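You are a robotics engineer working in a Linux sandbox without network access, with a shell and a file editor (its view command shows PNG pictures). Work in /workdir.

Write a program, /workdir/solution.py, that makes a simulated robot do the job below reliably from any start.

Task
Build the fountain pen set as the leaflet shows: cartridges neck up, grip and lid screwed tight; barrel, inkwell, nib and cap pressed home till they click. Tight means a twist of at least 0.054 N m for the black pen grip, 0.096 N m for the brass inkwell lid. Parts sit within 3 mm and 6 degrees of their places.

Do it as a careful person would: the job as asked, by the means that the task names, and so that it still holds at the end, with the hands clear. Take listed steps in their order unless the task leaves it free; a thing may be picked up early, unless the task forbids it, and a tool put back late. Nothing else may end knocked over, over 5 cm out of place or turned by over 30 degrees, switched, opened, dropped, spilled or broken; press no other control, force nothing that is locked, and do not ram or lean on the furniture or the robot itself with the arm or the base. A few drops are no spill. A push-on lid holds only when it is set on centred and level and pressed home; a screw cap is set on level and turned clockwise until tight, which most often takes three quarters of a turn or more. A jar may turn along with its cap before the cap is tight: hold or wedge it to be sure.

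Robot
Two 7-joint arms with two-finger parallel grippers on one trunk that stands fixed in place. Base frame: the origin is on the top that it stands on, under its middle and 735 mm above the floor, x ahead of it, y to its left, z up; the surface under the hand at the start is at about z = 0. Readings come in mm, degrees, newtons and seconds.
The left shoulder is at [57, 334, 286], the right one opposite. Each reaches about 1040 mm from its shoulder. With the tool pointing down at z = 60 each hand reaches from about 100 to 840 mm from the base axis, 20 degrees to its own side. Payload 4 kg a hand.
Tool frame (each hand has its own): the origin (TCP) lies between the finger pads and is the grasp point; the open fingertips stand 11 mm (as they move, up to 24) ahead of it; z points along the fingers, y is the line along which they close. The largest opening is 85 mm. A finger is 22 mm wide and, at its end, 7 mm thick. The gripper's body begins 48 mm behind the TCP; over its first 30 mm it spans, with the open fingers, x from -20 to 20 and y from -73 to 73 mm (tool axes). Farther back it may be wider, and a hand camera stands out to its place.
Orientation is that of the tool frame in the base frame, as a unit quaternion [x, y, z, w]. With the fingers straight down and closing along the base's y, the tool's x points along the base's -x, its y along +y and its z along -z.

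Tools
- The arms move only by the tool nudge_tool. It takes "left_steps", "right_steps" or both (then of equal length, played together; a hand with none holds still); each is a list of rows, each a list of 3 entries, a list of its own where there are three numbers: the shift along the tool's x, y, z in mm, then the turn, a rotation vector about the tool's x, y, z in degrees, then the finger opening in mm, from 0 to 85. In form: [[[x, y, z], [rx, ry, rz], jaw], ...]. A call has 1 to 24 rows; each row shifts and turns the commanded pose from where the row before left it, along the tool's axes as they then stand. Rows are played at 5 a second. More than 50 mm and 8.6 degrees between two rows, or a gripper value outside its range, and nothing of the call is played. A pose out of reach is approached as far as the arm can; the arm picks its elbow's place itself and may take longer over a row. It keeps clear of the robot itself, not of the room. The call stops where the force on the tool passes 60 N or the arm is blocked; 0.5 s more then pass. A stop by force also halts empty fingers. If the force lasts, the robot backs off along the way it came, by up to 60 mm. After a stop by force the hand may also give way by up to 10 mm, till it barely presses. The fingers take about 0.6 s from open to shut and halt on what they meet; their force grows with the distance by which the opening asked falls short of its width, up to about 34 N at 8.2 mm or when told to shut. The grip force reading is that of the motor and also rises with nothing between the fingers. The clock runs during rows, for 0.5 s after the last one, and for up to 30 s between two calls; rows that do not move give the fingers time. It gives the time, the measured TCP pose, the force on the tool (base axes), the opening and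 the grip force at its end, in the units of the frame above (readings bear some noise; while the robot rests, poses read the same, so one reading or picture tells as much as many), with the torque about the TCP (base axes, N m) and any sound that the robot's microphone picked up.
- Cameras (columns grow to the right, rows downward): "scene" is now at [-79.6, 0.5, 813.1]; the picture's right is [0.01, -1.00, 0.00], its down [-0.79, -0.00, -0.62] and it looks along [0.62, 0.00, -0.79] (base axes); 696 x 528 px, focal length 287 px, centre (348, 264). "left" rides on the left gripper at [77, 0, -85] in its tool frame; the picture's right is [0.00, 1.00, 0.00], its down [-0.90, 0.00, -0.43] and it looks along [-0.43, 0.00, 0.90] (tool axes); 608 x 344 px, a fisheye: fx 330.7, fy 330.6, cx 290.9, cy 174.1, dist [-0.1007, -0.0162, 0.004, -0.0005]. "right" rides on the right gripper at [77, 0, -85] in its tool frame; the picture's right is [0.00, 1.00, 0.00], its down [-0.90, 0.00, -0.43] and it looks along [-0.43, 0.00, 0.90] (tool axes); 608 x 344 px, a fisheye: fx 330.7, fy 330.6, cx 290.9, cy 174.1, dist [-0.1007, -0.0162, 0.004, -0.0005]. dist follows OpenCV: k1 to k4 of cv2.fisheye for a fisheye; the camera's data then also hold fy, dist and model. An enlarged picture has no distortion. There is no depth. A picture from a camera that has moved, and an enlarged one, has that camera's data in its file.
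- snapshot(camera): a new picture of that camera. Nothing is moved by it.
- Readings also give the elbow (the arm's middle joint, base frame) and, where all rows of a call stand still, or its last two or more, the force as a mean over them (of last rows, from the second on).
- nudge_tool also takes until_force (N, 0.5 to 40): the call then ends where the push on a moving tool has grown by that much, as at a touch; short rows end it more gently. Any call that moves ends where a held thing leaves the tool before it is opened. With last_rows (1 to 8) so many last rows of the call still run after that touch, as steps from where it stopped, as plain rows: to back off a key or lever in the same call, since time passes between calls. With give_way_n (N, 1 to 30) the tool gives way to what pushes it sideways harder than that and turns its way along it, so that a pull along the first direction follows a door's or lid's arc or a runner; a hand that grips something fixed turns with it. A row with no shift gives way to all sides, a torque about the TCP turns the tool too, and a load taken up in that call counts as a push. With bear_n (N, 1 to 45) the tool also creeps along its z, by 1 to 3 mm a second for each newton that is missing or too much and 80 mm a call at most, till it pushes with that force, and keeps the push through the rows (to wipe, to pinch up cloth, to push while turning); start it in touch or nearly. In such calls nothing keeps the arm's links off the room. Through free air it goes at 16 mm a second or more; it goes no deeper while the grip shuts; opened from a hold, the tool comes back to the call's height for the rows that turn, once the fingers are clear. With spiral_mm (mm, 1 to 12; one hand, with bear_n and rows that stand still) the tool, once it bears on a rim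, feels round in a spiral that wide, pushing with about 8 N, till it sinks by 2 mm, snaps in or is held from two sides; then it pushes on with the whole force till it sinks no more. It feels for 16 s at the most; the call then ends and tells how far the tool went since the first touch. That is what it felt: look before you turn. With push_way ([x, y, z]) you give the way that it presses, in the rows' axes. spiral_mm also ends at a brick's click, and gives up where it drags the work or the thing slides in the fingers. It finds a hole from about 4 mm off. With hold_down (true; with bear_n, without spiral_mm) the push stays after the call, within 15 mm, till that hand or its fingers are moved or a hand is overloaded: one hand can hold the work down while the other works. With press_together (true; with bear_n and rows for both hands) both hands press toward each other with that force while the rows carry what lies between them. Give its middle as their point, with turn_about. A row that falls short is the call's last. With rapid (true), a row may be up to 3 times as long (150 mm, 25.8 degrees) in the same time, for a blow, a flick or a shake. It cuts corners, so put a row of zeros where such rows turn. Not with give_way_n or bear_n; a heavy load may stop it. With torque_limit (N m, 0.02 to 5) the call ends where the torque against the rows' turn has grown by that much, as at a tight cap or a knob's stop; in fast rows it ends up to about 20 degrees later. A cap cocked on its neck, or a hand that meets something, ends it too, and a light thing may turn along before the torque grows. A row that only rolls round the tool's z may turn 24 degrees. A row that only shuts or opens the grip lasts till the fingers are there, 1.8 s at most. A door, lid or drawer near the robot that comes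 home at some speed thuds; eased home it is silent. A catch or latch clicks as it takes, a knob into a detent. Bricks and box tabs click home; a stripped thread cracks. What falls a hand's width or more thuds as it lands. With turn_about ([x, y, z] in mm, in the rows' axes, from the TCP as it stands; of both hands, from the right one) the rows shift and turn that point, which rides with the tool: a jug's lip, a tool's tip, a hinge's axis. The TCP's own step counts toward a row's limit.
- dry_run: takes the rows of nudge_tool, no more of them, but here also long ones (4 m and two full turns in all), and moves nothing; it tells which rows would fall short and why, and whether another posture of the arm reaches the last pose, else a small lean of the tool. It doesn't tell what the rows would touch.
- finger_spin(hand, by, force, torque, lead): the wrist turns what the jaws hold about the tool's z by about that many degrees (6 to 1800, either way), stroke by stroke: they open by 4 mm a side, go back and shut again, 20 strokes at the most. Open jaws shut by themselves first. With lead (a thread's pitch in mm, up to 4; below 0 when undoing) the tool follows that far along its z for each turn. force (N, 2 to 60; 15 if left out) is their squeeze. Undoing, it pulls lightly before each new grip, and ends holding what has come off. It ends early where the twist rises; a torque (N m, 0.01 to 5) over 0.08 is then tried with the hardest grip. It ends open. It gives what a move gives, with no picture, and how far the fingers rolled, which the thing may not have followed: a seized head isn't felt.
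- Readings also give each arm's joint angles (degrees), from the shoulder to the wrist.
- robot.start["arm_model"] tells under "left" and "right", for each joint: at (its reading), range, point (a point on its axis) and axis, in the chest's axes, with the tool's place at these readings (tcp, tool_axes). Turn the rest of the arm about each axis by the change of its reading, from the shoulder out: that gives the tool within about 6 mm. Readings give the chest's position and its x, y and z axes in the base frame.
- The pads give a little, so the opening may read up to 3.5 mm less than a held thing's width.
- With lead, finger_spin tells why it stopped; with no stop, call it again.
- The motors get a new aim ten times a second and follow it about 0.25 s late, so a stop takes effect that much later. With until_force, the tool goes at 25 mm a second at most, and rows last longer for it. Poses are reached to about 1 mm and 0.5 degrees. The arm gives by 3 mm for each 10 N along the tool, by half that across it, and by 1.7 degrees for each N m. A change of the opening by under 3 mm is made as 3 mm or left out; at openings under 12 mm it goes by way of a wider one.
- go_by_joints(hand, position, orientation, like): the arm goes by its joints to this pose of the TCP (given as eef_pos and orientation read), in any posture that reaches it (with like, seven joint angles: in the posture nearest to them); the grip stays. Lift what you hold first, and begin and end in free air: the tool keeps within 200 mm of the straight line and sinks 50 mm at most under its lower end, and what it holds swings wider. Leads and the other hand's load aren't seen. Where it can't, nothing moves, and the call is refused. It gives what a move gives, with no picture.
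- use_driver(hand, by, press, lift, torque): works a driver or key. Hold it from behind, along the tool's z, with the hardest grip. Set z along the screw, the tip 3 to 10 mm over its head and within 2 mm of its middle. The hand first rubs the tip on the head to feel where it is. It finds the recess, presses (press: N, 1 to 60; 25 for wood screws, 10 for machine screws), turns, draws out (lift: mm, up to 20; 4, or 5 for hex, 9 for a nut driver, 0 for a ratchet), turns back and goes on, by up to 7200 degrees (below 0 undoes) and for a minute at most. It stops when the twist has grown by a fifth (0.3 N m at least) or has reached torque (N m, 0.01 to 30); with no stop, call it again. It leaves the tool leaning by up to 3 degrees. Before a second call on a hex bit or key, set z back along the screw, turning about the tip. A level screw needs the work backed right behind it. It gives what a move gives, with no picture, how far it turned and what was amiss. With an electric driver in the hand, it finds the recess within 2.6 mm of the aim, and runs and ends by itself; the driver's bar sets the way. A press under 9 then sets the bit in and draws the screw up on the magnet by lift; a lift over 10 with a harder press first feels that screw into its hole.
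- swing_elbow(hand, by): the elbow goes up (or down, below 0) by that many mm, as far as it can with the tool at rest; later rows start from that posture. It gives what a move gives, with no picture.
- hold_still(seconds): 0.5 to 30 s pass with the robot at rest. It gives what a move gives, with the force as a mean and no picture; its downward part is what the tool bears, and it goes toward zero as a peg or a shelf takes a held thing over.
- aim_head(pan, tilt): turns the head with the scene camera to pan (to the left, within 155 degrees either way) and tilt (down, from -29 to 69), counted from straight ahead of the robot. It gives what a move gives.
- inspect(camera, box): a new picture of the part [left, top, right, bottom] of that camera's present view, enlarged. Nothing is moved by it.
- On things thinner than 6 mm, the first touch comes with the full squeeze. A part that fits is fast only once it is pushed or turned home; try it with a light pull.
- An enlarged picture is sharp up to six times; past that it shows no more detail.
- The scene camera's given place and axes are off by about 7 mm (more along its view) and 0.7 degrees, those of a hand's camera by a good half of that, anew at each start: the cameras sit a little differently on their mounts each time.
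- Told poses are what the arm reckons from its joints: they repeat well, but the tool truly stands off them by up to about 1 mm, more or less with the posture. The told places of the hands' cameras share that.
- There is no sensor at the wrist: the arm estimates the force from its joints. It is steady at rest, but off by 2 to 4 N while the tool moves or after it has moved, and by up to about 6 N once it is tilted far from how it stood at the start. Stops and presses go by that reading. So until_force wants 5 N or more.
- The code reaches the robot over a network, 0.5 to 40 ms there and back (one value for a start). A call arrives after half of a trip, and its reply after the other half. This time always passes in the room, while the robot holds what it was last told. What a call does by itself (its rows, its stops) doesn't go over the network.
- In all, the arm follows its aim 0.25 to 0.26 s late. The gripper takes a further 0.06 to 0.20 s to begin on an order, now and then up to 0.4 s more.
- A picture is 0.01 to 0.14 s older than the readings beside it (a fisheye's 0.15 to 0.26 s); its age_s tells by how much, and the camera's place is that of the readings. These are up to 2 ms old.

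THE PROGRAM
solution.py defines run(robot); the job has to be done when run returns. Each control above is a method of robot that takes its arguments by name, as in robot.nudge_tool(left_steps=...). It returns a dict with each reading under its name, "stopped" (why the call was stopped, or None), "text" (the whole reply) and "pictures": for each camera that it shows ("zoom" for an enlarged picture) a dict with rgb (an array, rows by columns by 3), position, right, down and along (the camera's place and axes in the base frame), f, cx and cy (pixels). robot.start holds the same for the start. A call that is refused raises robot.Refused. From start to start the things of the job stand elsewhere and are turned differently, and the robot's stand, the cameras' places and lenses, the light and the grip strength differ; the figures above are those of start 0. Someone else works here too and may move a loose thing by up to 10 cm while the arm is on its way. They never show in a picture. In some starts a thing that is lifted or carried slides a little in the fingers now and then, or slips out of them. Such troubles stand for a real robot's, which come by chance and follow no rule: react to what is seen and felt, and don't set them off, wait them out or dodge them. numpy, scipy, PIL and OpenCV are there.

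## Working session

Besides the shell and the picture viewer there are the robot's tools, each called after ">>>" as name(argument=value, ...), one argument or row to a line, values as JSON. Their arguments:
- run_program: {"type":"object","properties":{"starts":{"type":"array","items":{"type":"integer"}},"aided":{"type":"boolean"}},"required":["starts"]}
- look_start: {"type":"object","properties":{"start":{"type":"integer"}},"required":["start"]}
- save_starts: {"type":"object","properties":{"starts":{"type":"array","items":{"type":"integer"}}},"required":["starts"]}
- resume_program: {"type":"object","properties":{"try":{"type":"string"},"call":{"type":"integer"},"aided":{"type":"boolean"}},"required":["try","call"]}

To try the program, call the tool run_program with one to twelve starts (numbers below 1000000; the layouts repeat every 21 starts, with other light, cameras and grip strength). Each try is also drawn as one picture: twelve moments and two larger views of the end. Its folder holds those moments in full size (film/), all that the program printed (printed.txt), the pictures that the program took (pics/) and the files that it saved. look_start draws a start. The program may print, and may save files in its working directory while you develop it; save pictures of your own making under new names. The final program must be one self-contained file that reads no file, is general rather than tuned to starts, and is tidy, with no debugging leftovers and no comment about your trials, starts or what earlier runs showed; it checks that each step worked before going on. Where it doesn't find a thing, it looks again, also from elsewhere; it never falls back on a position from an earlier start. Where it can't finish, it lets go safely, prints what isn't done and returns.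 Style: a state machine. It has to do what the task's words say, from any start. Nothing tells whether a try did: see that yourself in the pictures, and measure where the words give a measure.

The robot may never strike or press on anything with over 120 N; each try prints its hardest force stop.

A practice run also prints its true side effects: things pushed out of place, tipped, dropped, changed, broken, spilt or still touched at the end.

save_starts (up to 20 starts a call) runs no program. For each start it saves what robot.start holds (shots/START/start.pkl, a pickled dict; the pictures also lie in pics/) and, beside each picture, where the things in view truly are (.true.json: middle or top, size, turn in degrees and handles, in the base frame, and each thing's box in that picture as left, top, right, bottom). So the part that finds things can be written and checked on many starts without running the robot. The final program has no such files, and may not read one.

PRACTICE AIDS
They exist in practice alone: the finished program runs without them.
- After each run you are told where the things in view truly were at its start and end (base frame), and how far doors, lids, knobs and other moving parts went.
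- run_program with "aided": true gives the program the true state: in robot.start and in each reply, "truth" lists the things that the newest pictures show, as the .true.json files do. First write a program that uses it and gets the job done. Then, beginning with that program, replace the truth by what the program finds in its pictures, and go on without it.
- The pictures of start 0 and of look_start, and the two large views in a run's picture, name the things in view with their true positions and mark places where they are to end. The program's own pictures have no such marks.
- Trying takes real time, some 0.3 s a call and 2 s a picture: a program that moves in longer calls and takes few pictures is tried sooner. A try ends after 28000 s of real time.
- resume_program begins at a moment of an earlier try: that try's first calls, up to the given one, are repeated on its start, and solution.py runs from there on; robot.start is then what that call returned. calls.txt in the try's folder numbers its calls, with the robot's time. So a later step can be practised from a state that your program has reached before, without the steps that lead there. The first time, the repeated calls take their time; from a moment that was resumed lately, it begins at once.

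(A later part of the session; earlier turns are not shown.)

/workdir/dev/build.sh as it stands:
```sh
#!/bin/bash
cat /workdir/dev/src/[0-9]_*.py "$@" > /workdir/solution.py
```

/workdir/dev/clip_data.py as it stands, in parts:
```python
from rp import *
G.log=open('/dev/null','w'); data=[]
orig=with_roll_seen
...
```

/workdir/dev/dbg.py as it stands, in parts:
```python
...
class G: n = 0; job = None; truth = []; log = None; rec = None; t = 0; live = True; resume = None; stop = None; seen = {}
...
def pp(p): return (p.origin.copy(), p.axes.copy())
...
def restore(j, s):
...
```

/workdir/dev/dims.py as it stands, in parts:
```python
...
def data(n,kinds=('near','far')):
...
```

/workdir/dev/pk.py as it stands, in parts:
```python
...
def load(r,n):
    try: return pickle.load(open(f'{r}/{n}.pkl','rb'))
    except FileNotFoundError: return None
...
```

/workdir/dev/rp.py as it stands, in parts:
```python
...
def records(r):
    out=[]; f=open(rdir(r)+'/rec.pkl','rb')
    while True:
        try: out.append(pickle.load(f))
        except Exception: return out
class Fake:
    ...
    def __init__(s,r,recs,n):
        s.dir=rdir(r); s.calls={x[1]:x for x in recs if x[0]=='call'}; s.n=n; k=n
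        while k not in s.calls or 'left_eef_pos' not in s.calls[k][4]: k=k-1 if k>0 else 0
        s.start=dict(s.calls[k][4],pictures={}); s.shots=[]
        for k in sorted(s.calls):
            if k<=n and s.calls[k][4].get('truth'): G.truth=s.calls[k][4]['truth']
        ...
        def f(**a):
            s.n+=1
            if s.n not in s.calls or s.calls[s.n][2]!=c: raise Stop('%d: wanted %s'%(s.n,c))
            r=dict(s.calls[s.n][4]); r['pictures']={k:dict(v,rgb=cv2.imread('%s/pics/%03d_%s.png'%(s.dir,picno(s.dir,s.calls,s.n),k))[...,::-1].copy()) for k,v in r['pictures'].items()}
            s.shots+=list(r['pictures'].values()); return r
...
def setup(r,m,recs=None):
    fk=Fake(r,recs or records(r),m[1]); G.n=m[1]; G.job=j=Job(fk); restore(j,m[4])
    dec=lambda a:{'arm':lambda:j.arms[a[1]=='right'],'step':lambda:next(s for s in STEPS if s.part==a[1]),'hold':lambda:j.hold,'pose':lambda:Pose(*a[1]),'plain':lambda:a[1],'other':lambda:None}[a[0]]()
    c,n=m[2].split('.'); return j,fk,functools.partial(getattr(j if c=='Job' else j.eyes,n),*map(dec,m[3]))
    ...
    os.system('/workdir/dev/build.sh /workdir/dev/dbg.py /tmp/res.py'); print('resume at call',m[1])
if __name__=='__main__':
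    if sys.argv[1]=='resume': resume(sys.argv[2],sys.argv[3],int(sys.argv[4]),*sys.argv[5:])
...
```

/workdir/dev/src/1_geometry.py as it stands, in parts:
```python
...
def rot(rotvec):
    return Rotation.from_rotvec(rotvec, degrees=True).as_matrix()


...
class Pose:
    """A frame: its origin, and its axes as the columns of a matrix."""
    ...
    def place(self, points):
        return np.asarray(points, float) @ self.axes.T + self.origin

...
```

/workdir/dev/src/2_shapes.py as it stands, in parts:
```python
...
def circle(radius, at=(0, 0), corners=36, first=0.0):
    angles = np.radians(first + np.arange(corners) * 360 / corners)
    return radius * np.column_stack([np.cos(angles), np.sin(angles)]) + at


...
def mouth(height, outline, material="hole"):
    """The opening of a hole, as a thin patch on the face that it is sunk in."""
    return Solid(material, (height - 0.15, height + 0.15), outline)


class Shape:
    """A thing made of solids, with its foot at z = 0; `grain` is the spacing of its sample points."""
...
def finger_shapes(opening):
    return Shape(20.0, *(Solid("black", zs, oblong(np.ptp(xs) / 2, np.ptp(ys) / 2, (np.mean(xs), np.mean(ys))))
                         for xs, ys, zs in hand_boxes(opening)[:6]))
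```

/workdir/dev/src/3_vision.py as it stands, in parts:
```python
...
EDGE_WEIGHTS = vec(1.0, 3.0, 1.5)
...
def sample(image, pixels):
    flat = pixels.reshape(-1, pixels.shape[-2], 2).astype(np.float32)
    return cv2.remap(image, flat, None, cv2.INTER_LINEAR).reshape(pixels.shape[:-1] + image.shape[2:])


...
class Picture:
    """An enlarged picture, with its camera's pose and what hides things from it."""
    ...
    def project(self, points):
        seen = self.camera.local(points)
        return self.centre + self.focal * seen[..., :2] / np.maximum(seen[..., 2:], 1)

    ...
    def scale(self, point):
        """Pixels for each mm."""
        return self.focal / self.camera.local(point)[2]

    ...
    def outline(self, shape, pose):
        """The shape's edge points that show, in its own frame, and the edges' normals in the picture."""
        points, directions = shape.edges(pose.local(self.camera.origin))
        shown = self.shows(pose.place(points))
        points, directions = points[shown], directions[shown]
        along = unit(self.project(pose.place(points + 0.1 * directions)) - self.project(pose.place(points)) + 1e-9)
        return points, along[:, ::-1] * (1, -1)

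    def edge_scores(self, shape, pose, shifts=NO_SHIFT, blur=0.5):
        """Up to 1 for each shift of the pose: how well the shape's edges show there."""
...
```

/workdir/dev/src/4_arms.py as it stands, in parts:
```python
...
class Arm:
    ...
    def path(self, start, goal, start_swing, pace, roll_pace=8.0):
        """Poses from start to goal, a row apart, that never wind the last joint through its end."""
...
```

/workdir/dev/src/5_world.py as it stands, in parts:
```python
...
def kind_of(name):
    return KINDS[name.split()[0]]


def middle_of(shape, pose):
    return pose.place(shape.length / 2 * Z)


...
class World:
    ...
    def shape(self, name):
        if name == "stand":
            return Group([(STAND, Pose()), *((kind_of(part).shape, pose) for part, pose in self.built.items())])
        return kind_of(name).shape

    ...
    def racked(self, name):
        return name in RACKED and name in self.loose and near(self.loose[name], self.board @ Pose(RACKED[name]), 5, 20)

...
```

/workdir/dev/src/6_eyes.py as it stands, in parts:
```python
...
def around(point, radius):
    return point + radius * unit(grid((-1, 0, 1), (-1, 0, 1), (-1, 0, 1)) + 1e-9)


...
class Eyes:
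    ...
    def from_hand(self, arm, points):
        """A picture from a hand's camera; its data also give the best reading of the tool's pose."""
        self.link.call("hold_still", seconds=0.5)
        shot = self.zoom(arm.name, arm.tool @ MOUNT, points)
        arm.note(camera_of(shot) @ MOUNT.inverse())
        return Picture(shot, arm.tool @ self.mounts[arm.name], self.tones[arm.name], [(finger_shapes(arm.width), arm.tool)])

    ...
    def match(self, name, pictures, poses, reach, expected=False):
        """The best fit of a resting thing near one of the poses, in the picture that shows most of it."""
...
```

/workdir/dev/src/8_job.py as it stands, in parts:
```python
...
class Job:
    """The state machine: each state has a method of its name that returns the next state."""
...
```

View /tmp/a.png

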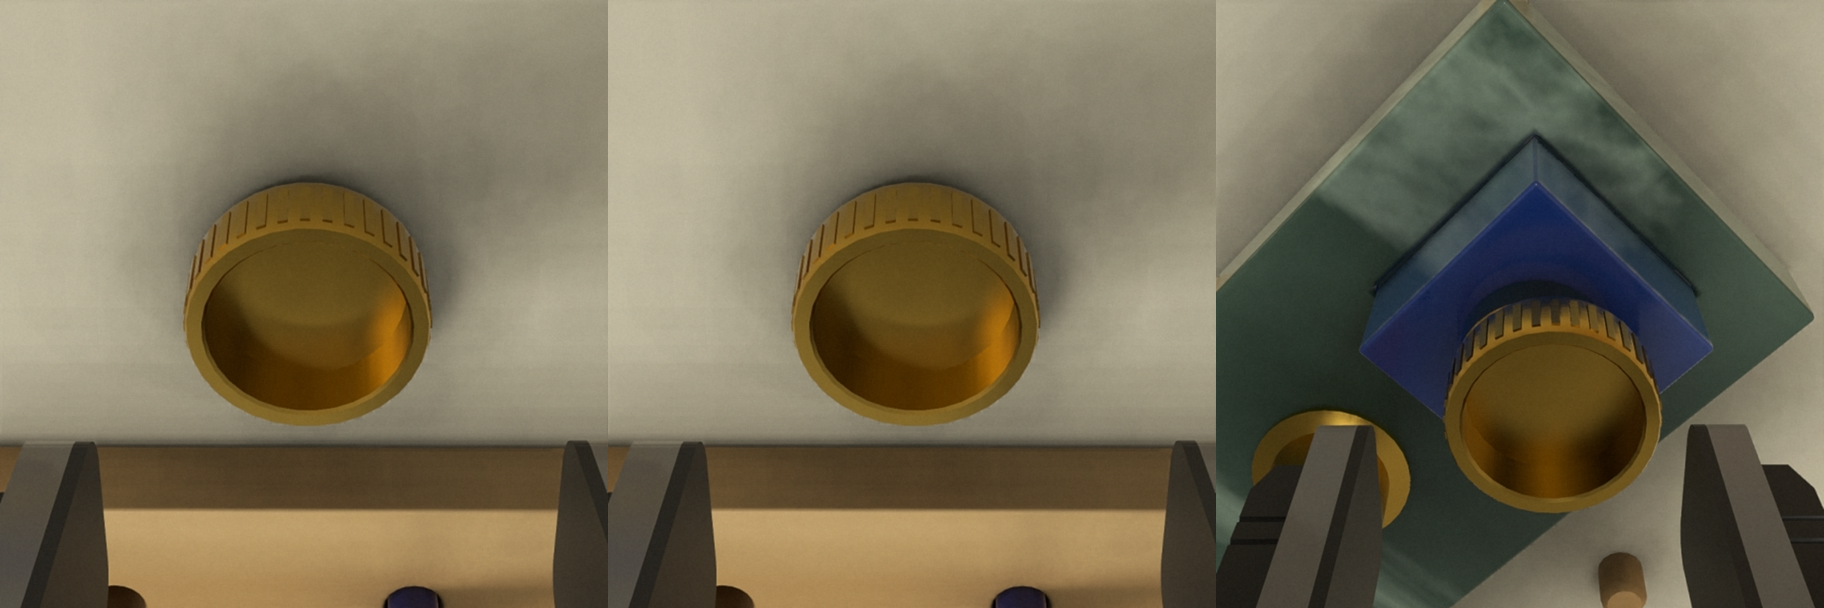

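```bash
cd /workdir/dev; cat > sight_data.py <<'E'
from rp import *
G.log=open('/dev/null','w'); data=[]
for r in sorted(glob.glob('/workdir/runs/0[34]*')):
    if not os.path.exists(r+'/rec.pkl') or os.path.basename(r)[:3] in('034','035','036','030','031'): continue
    R=records(r); calls={x[1]:x for x in R if x[0]=='call'}
    for m in [x for x in R if x[0]=='mark' and x[2]=='Eyes.sight']:
        name=m[3][1][1]
        try: j,fk,f=setup(r,m,R)
        except Exception as e: continue
        if j.world.racked(name) or m[1]+2 not in calls: continue
        arm=f.args[0]; pose=j.world.loose[name]; shape=kind_of(name).shape
        pic=j.eyes.from_hand(arm,around(middle_of(shape,pose),30))
        k=name.split()[0]; c=[o for o in G.truth if o['name'].split()[-1]==k]
        if not c: continue
        o=min(c,key=lambda o:np.linalg.norm(middle_of(shape,pose)-o['centre']))
        data.append((os.path.basename(r),m[1],name,fk.shots[-1],pp(pic.camera),pp(arm.tool),arm.width,j.eyes.tones[arm.name],m[4],o))
pickle.dump(data,open('/workdir/dev/sights.pkl','wb')); print(len(data))
E
python sight_data.py; cat > sight_t.py <<'E'
from rp import *
G.log=open('/dev/null','w')
def cases(*names):
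    for tag,n,name,shot,cam,tool,w,tone,st,o in pickle.load(open('/workdir/dev/sights.pkl','rb')):
        if names and name.split()[0] not in names: continue
        j=Job(type('R',(),{'start':{'pictures':{}}})); restore(j,st); G.truth=[o]
        yield tag,n,name,shot,Picture(shot,Pose(*cam),tone,[(finger_shapes(w),Pose(*tool))]),j,o
if __name__=='__main__':
  for tag,n,name,shot,pic,j,o in cases(*sys.argv[1:]):
    pose=j.world.loose[name]; shape=kind_of(name).shape
    if np.linalg.norm(middle_of(shape,pose)-o['centre'])>12: continue
    a=j.eyes.match(name,[pic],[pose],12); b=j.eyes.match(name,[pic],[pose@Pose(shape.length*Z,rot(180*X))],12)
    ex=''
    if name=='lid':
        fl=a if a.pose.tilt>90 else b; ring=Shape(1.0,mouth(0,circle(13.5)))
        pts,nn=pic.outline(ring,fl.pose); u=pic.project(fl.pose.place(pts)); s=pic.scale(fl.pose.origin)
        st=np.linalg.norm((sample(pic.tones,u+.5*s*nn)-sample(pic.tones,u-.5*s*nn))*EDGE_WEIGHTS,axis=-1)
        ex='ring %.2f %.2f step med %.2f mean %.2f'%(pic.edge_scores(ring,fl.pose)[0],pic.edge_scores(ring,fl.pose,blur=.2)[0],np.median(st),st.mean())
    print(tag,n,name,'true tilt',o['tilt'],'| %.2f t%.0f | flipped %.2f t%.0f'%(a.score,a.pose.tilt,b.score,b.pose.tilt),ex)
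E
python sight_t.py lid
```

```text
113
032_start1 273 lid true tilt 0 | 0.83 t0 | flipped 0.75 t180 ring 0.45 0.11 step med 0.16 mean 0.20
032_start7 298 lid true tilt 0 | 0.82 t0 | flipped 0.74 t180 ring 0.42 0.22 step med 0.19 mean 0.27
033_start4 269 lid true tilt 0 | 0.81 t0 | flipped 0.71 t180 ring 0.30 0.16 step med 0.10 mean 0.18
033_start5 309 lid true tilt 0 | 0.84 t0 | flipped 0.74 t180 ring 0.38 0.19 step med 0.15 mean 0.19
033_start5 322 lid true tilt 0 | 0.78 t0 | flipped 0.66 t180 ring 0.33 0.20 step med 0.09 mean 0.16
033_start9 271 lid true tilt 0 | 0.82 t0 | flipped 0.72 t180 ring 0.61 0.35 step med 0.17 mean 0.40
033_start9 274 lid true tilt 0 | 0.83 t0 | flipped 0.74 t180 ring 0.51 0.14 step med 0.15 mean 0.17
037_start2 264 lid true tilt 0 | 0.82 t0 | flipped 0.71 t180 ring 0.51 0.31 step med 0.23 mean 0.38
037_start3 271 lid true tilt 0 | 0.83 t0 | flipped 0.71 t180 ring 0.32 0.13 step med 0.11 mean 0.16
038_start10 307 lid true tilt 0 | 0.79 t0 | flipped 0.63 t180 ring 0.11 0.03 step med 0.05 mean 0.07
038_start11 275 lid true tilt 0 | 0.82 t0 | flipped 0.72 t180 ring 0.44 0.30 step med 0.19 mean 0.39
038_start11 316 lid true tilt 20 | 0.49 t90 | flipped 0.54 t90 ring 0.08 0.06 step med 0.15 mean 0.40
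038_start11 357 lid true tilt 23 | 0.50 t91 | flipped 0.44 t68 ring 0.12 0.14 step med 0.16 mean 0.29
038_start8 287 lid true tilt 0 | 0.83 t0 | flipped 0.70 t180 ring 0.25 0.18 step med 0.12 mean 0.21
040_start11 328 lid true tilt 0 | 0.82 t0 | flipped 0.69 t180 ring 0.25 0.11 step med 0.13 mean 0.20
041_start12 351 lid true tilt 0 | 0.85 t0 | flipped 0.73 t180 ring 0.53 0.38 step med 0.20 mean 0.45
041_start12 366 lid true tilt 180 | 0.84 t0 | flipped 0.78 t180 ring 0.63 0.64 step med 1.09 mean 0.93
041_start12 379 lid true tilt 180 | 0.84 t0 | flipped 0.77 t180 ring 0.65 0.66 step med 0.99 mean 0.91
041_start13 379 lid true tilt 0 | 0.85 t0 | flipped 0.74 t180 ring 0.44 0.16 step med 0.17 mean 0.23
041_start13 395 lid true tilt 0 | 0.84 t0 | flipped 0.71 t180 ring 0.37 0.19 step med 0.14 mean 0.38
041_start14 473 lid true tilt 0 | 0.79 t0 | flipped 0.73 t180 ring 0.51 0.34 step med 0.14 mean 0.28
041_start14 488 lid true tilt 0 | 0.81 t0 | flipped 0.68 t180 ring 0.24 0.16 step med 0.10 mean 0.16
```

```bash
cd /workdir && wc -l dev/src/*.py && cat dev/build.sh
```

```text
  129 dev/src/1_geometry.py
  208 dev/src/2_shapes.py
  235 dev/src/3_vision.py
  118 dev/src/4_arms.py
  151 dev/src/5_world.py
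  370 dev/src/6_eyes.py
  330 dev/src/7_plans.py
  497 dev/src/8_job.py
 2038 total
#!/bin/bash
cat /workdir/dev/src/[0-9]_*.py "$@" > /workdir/solution.py
```

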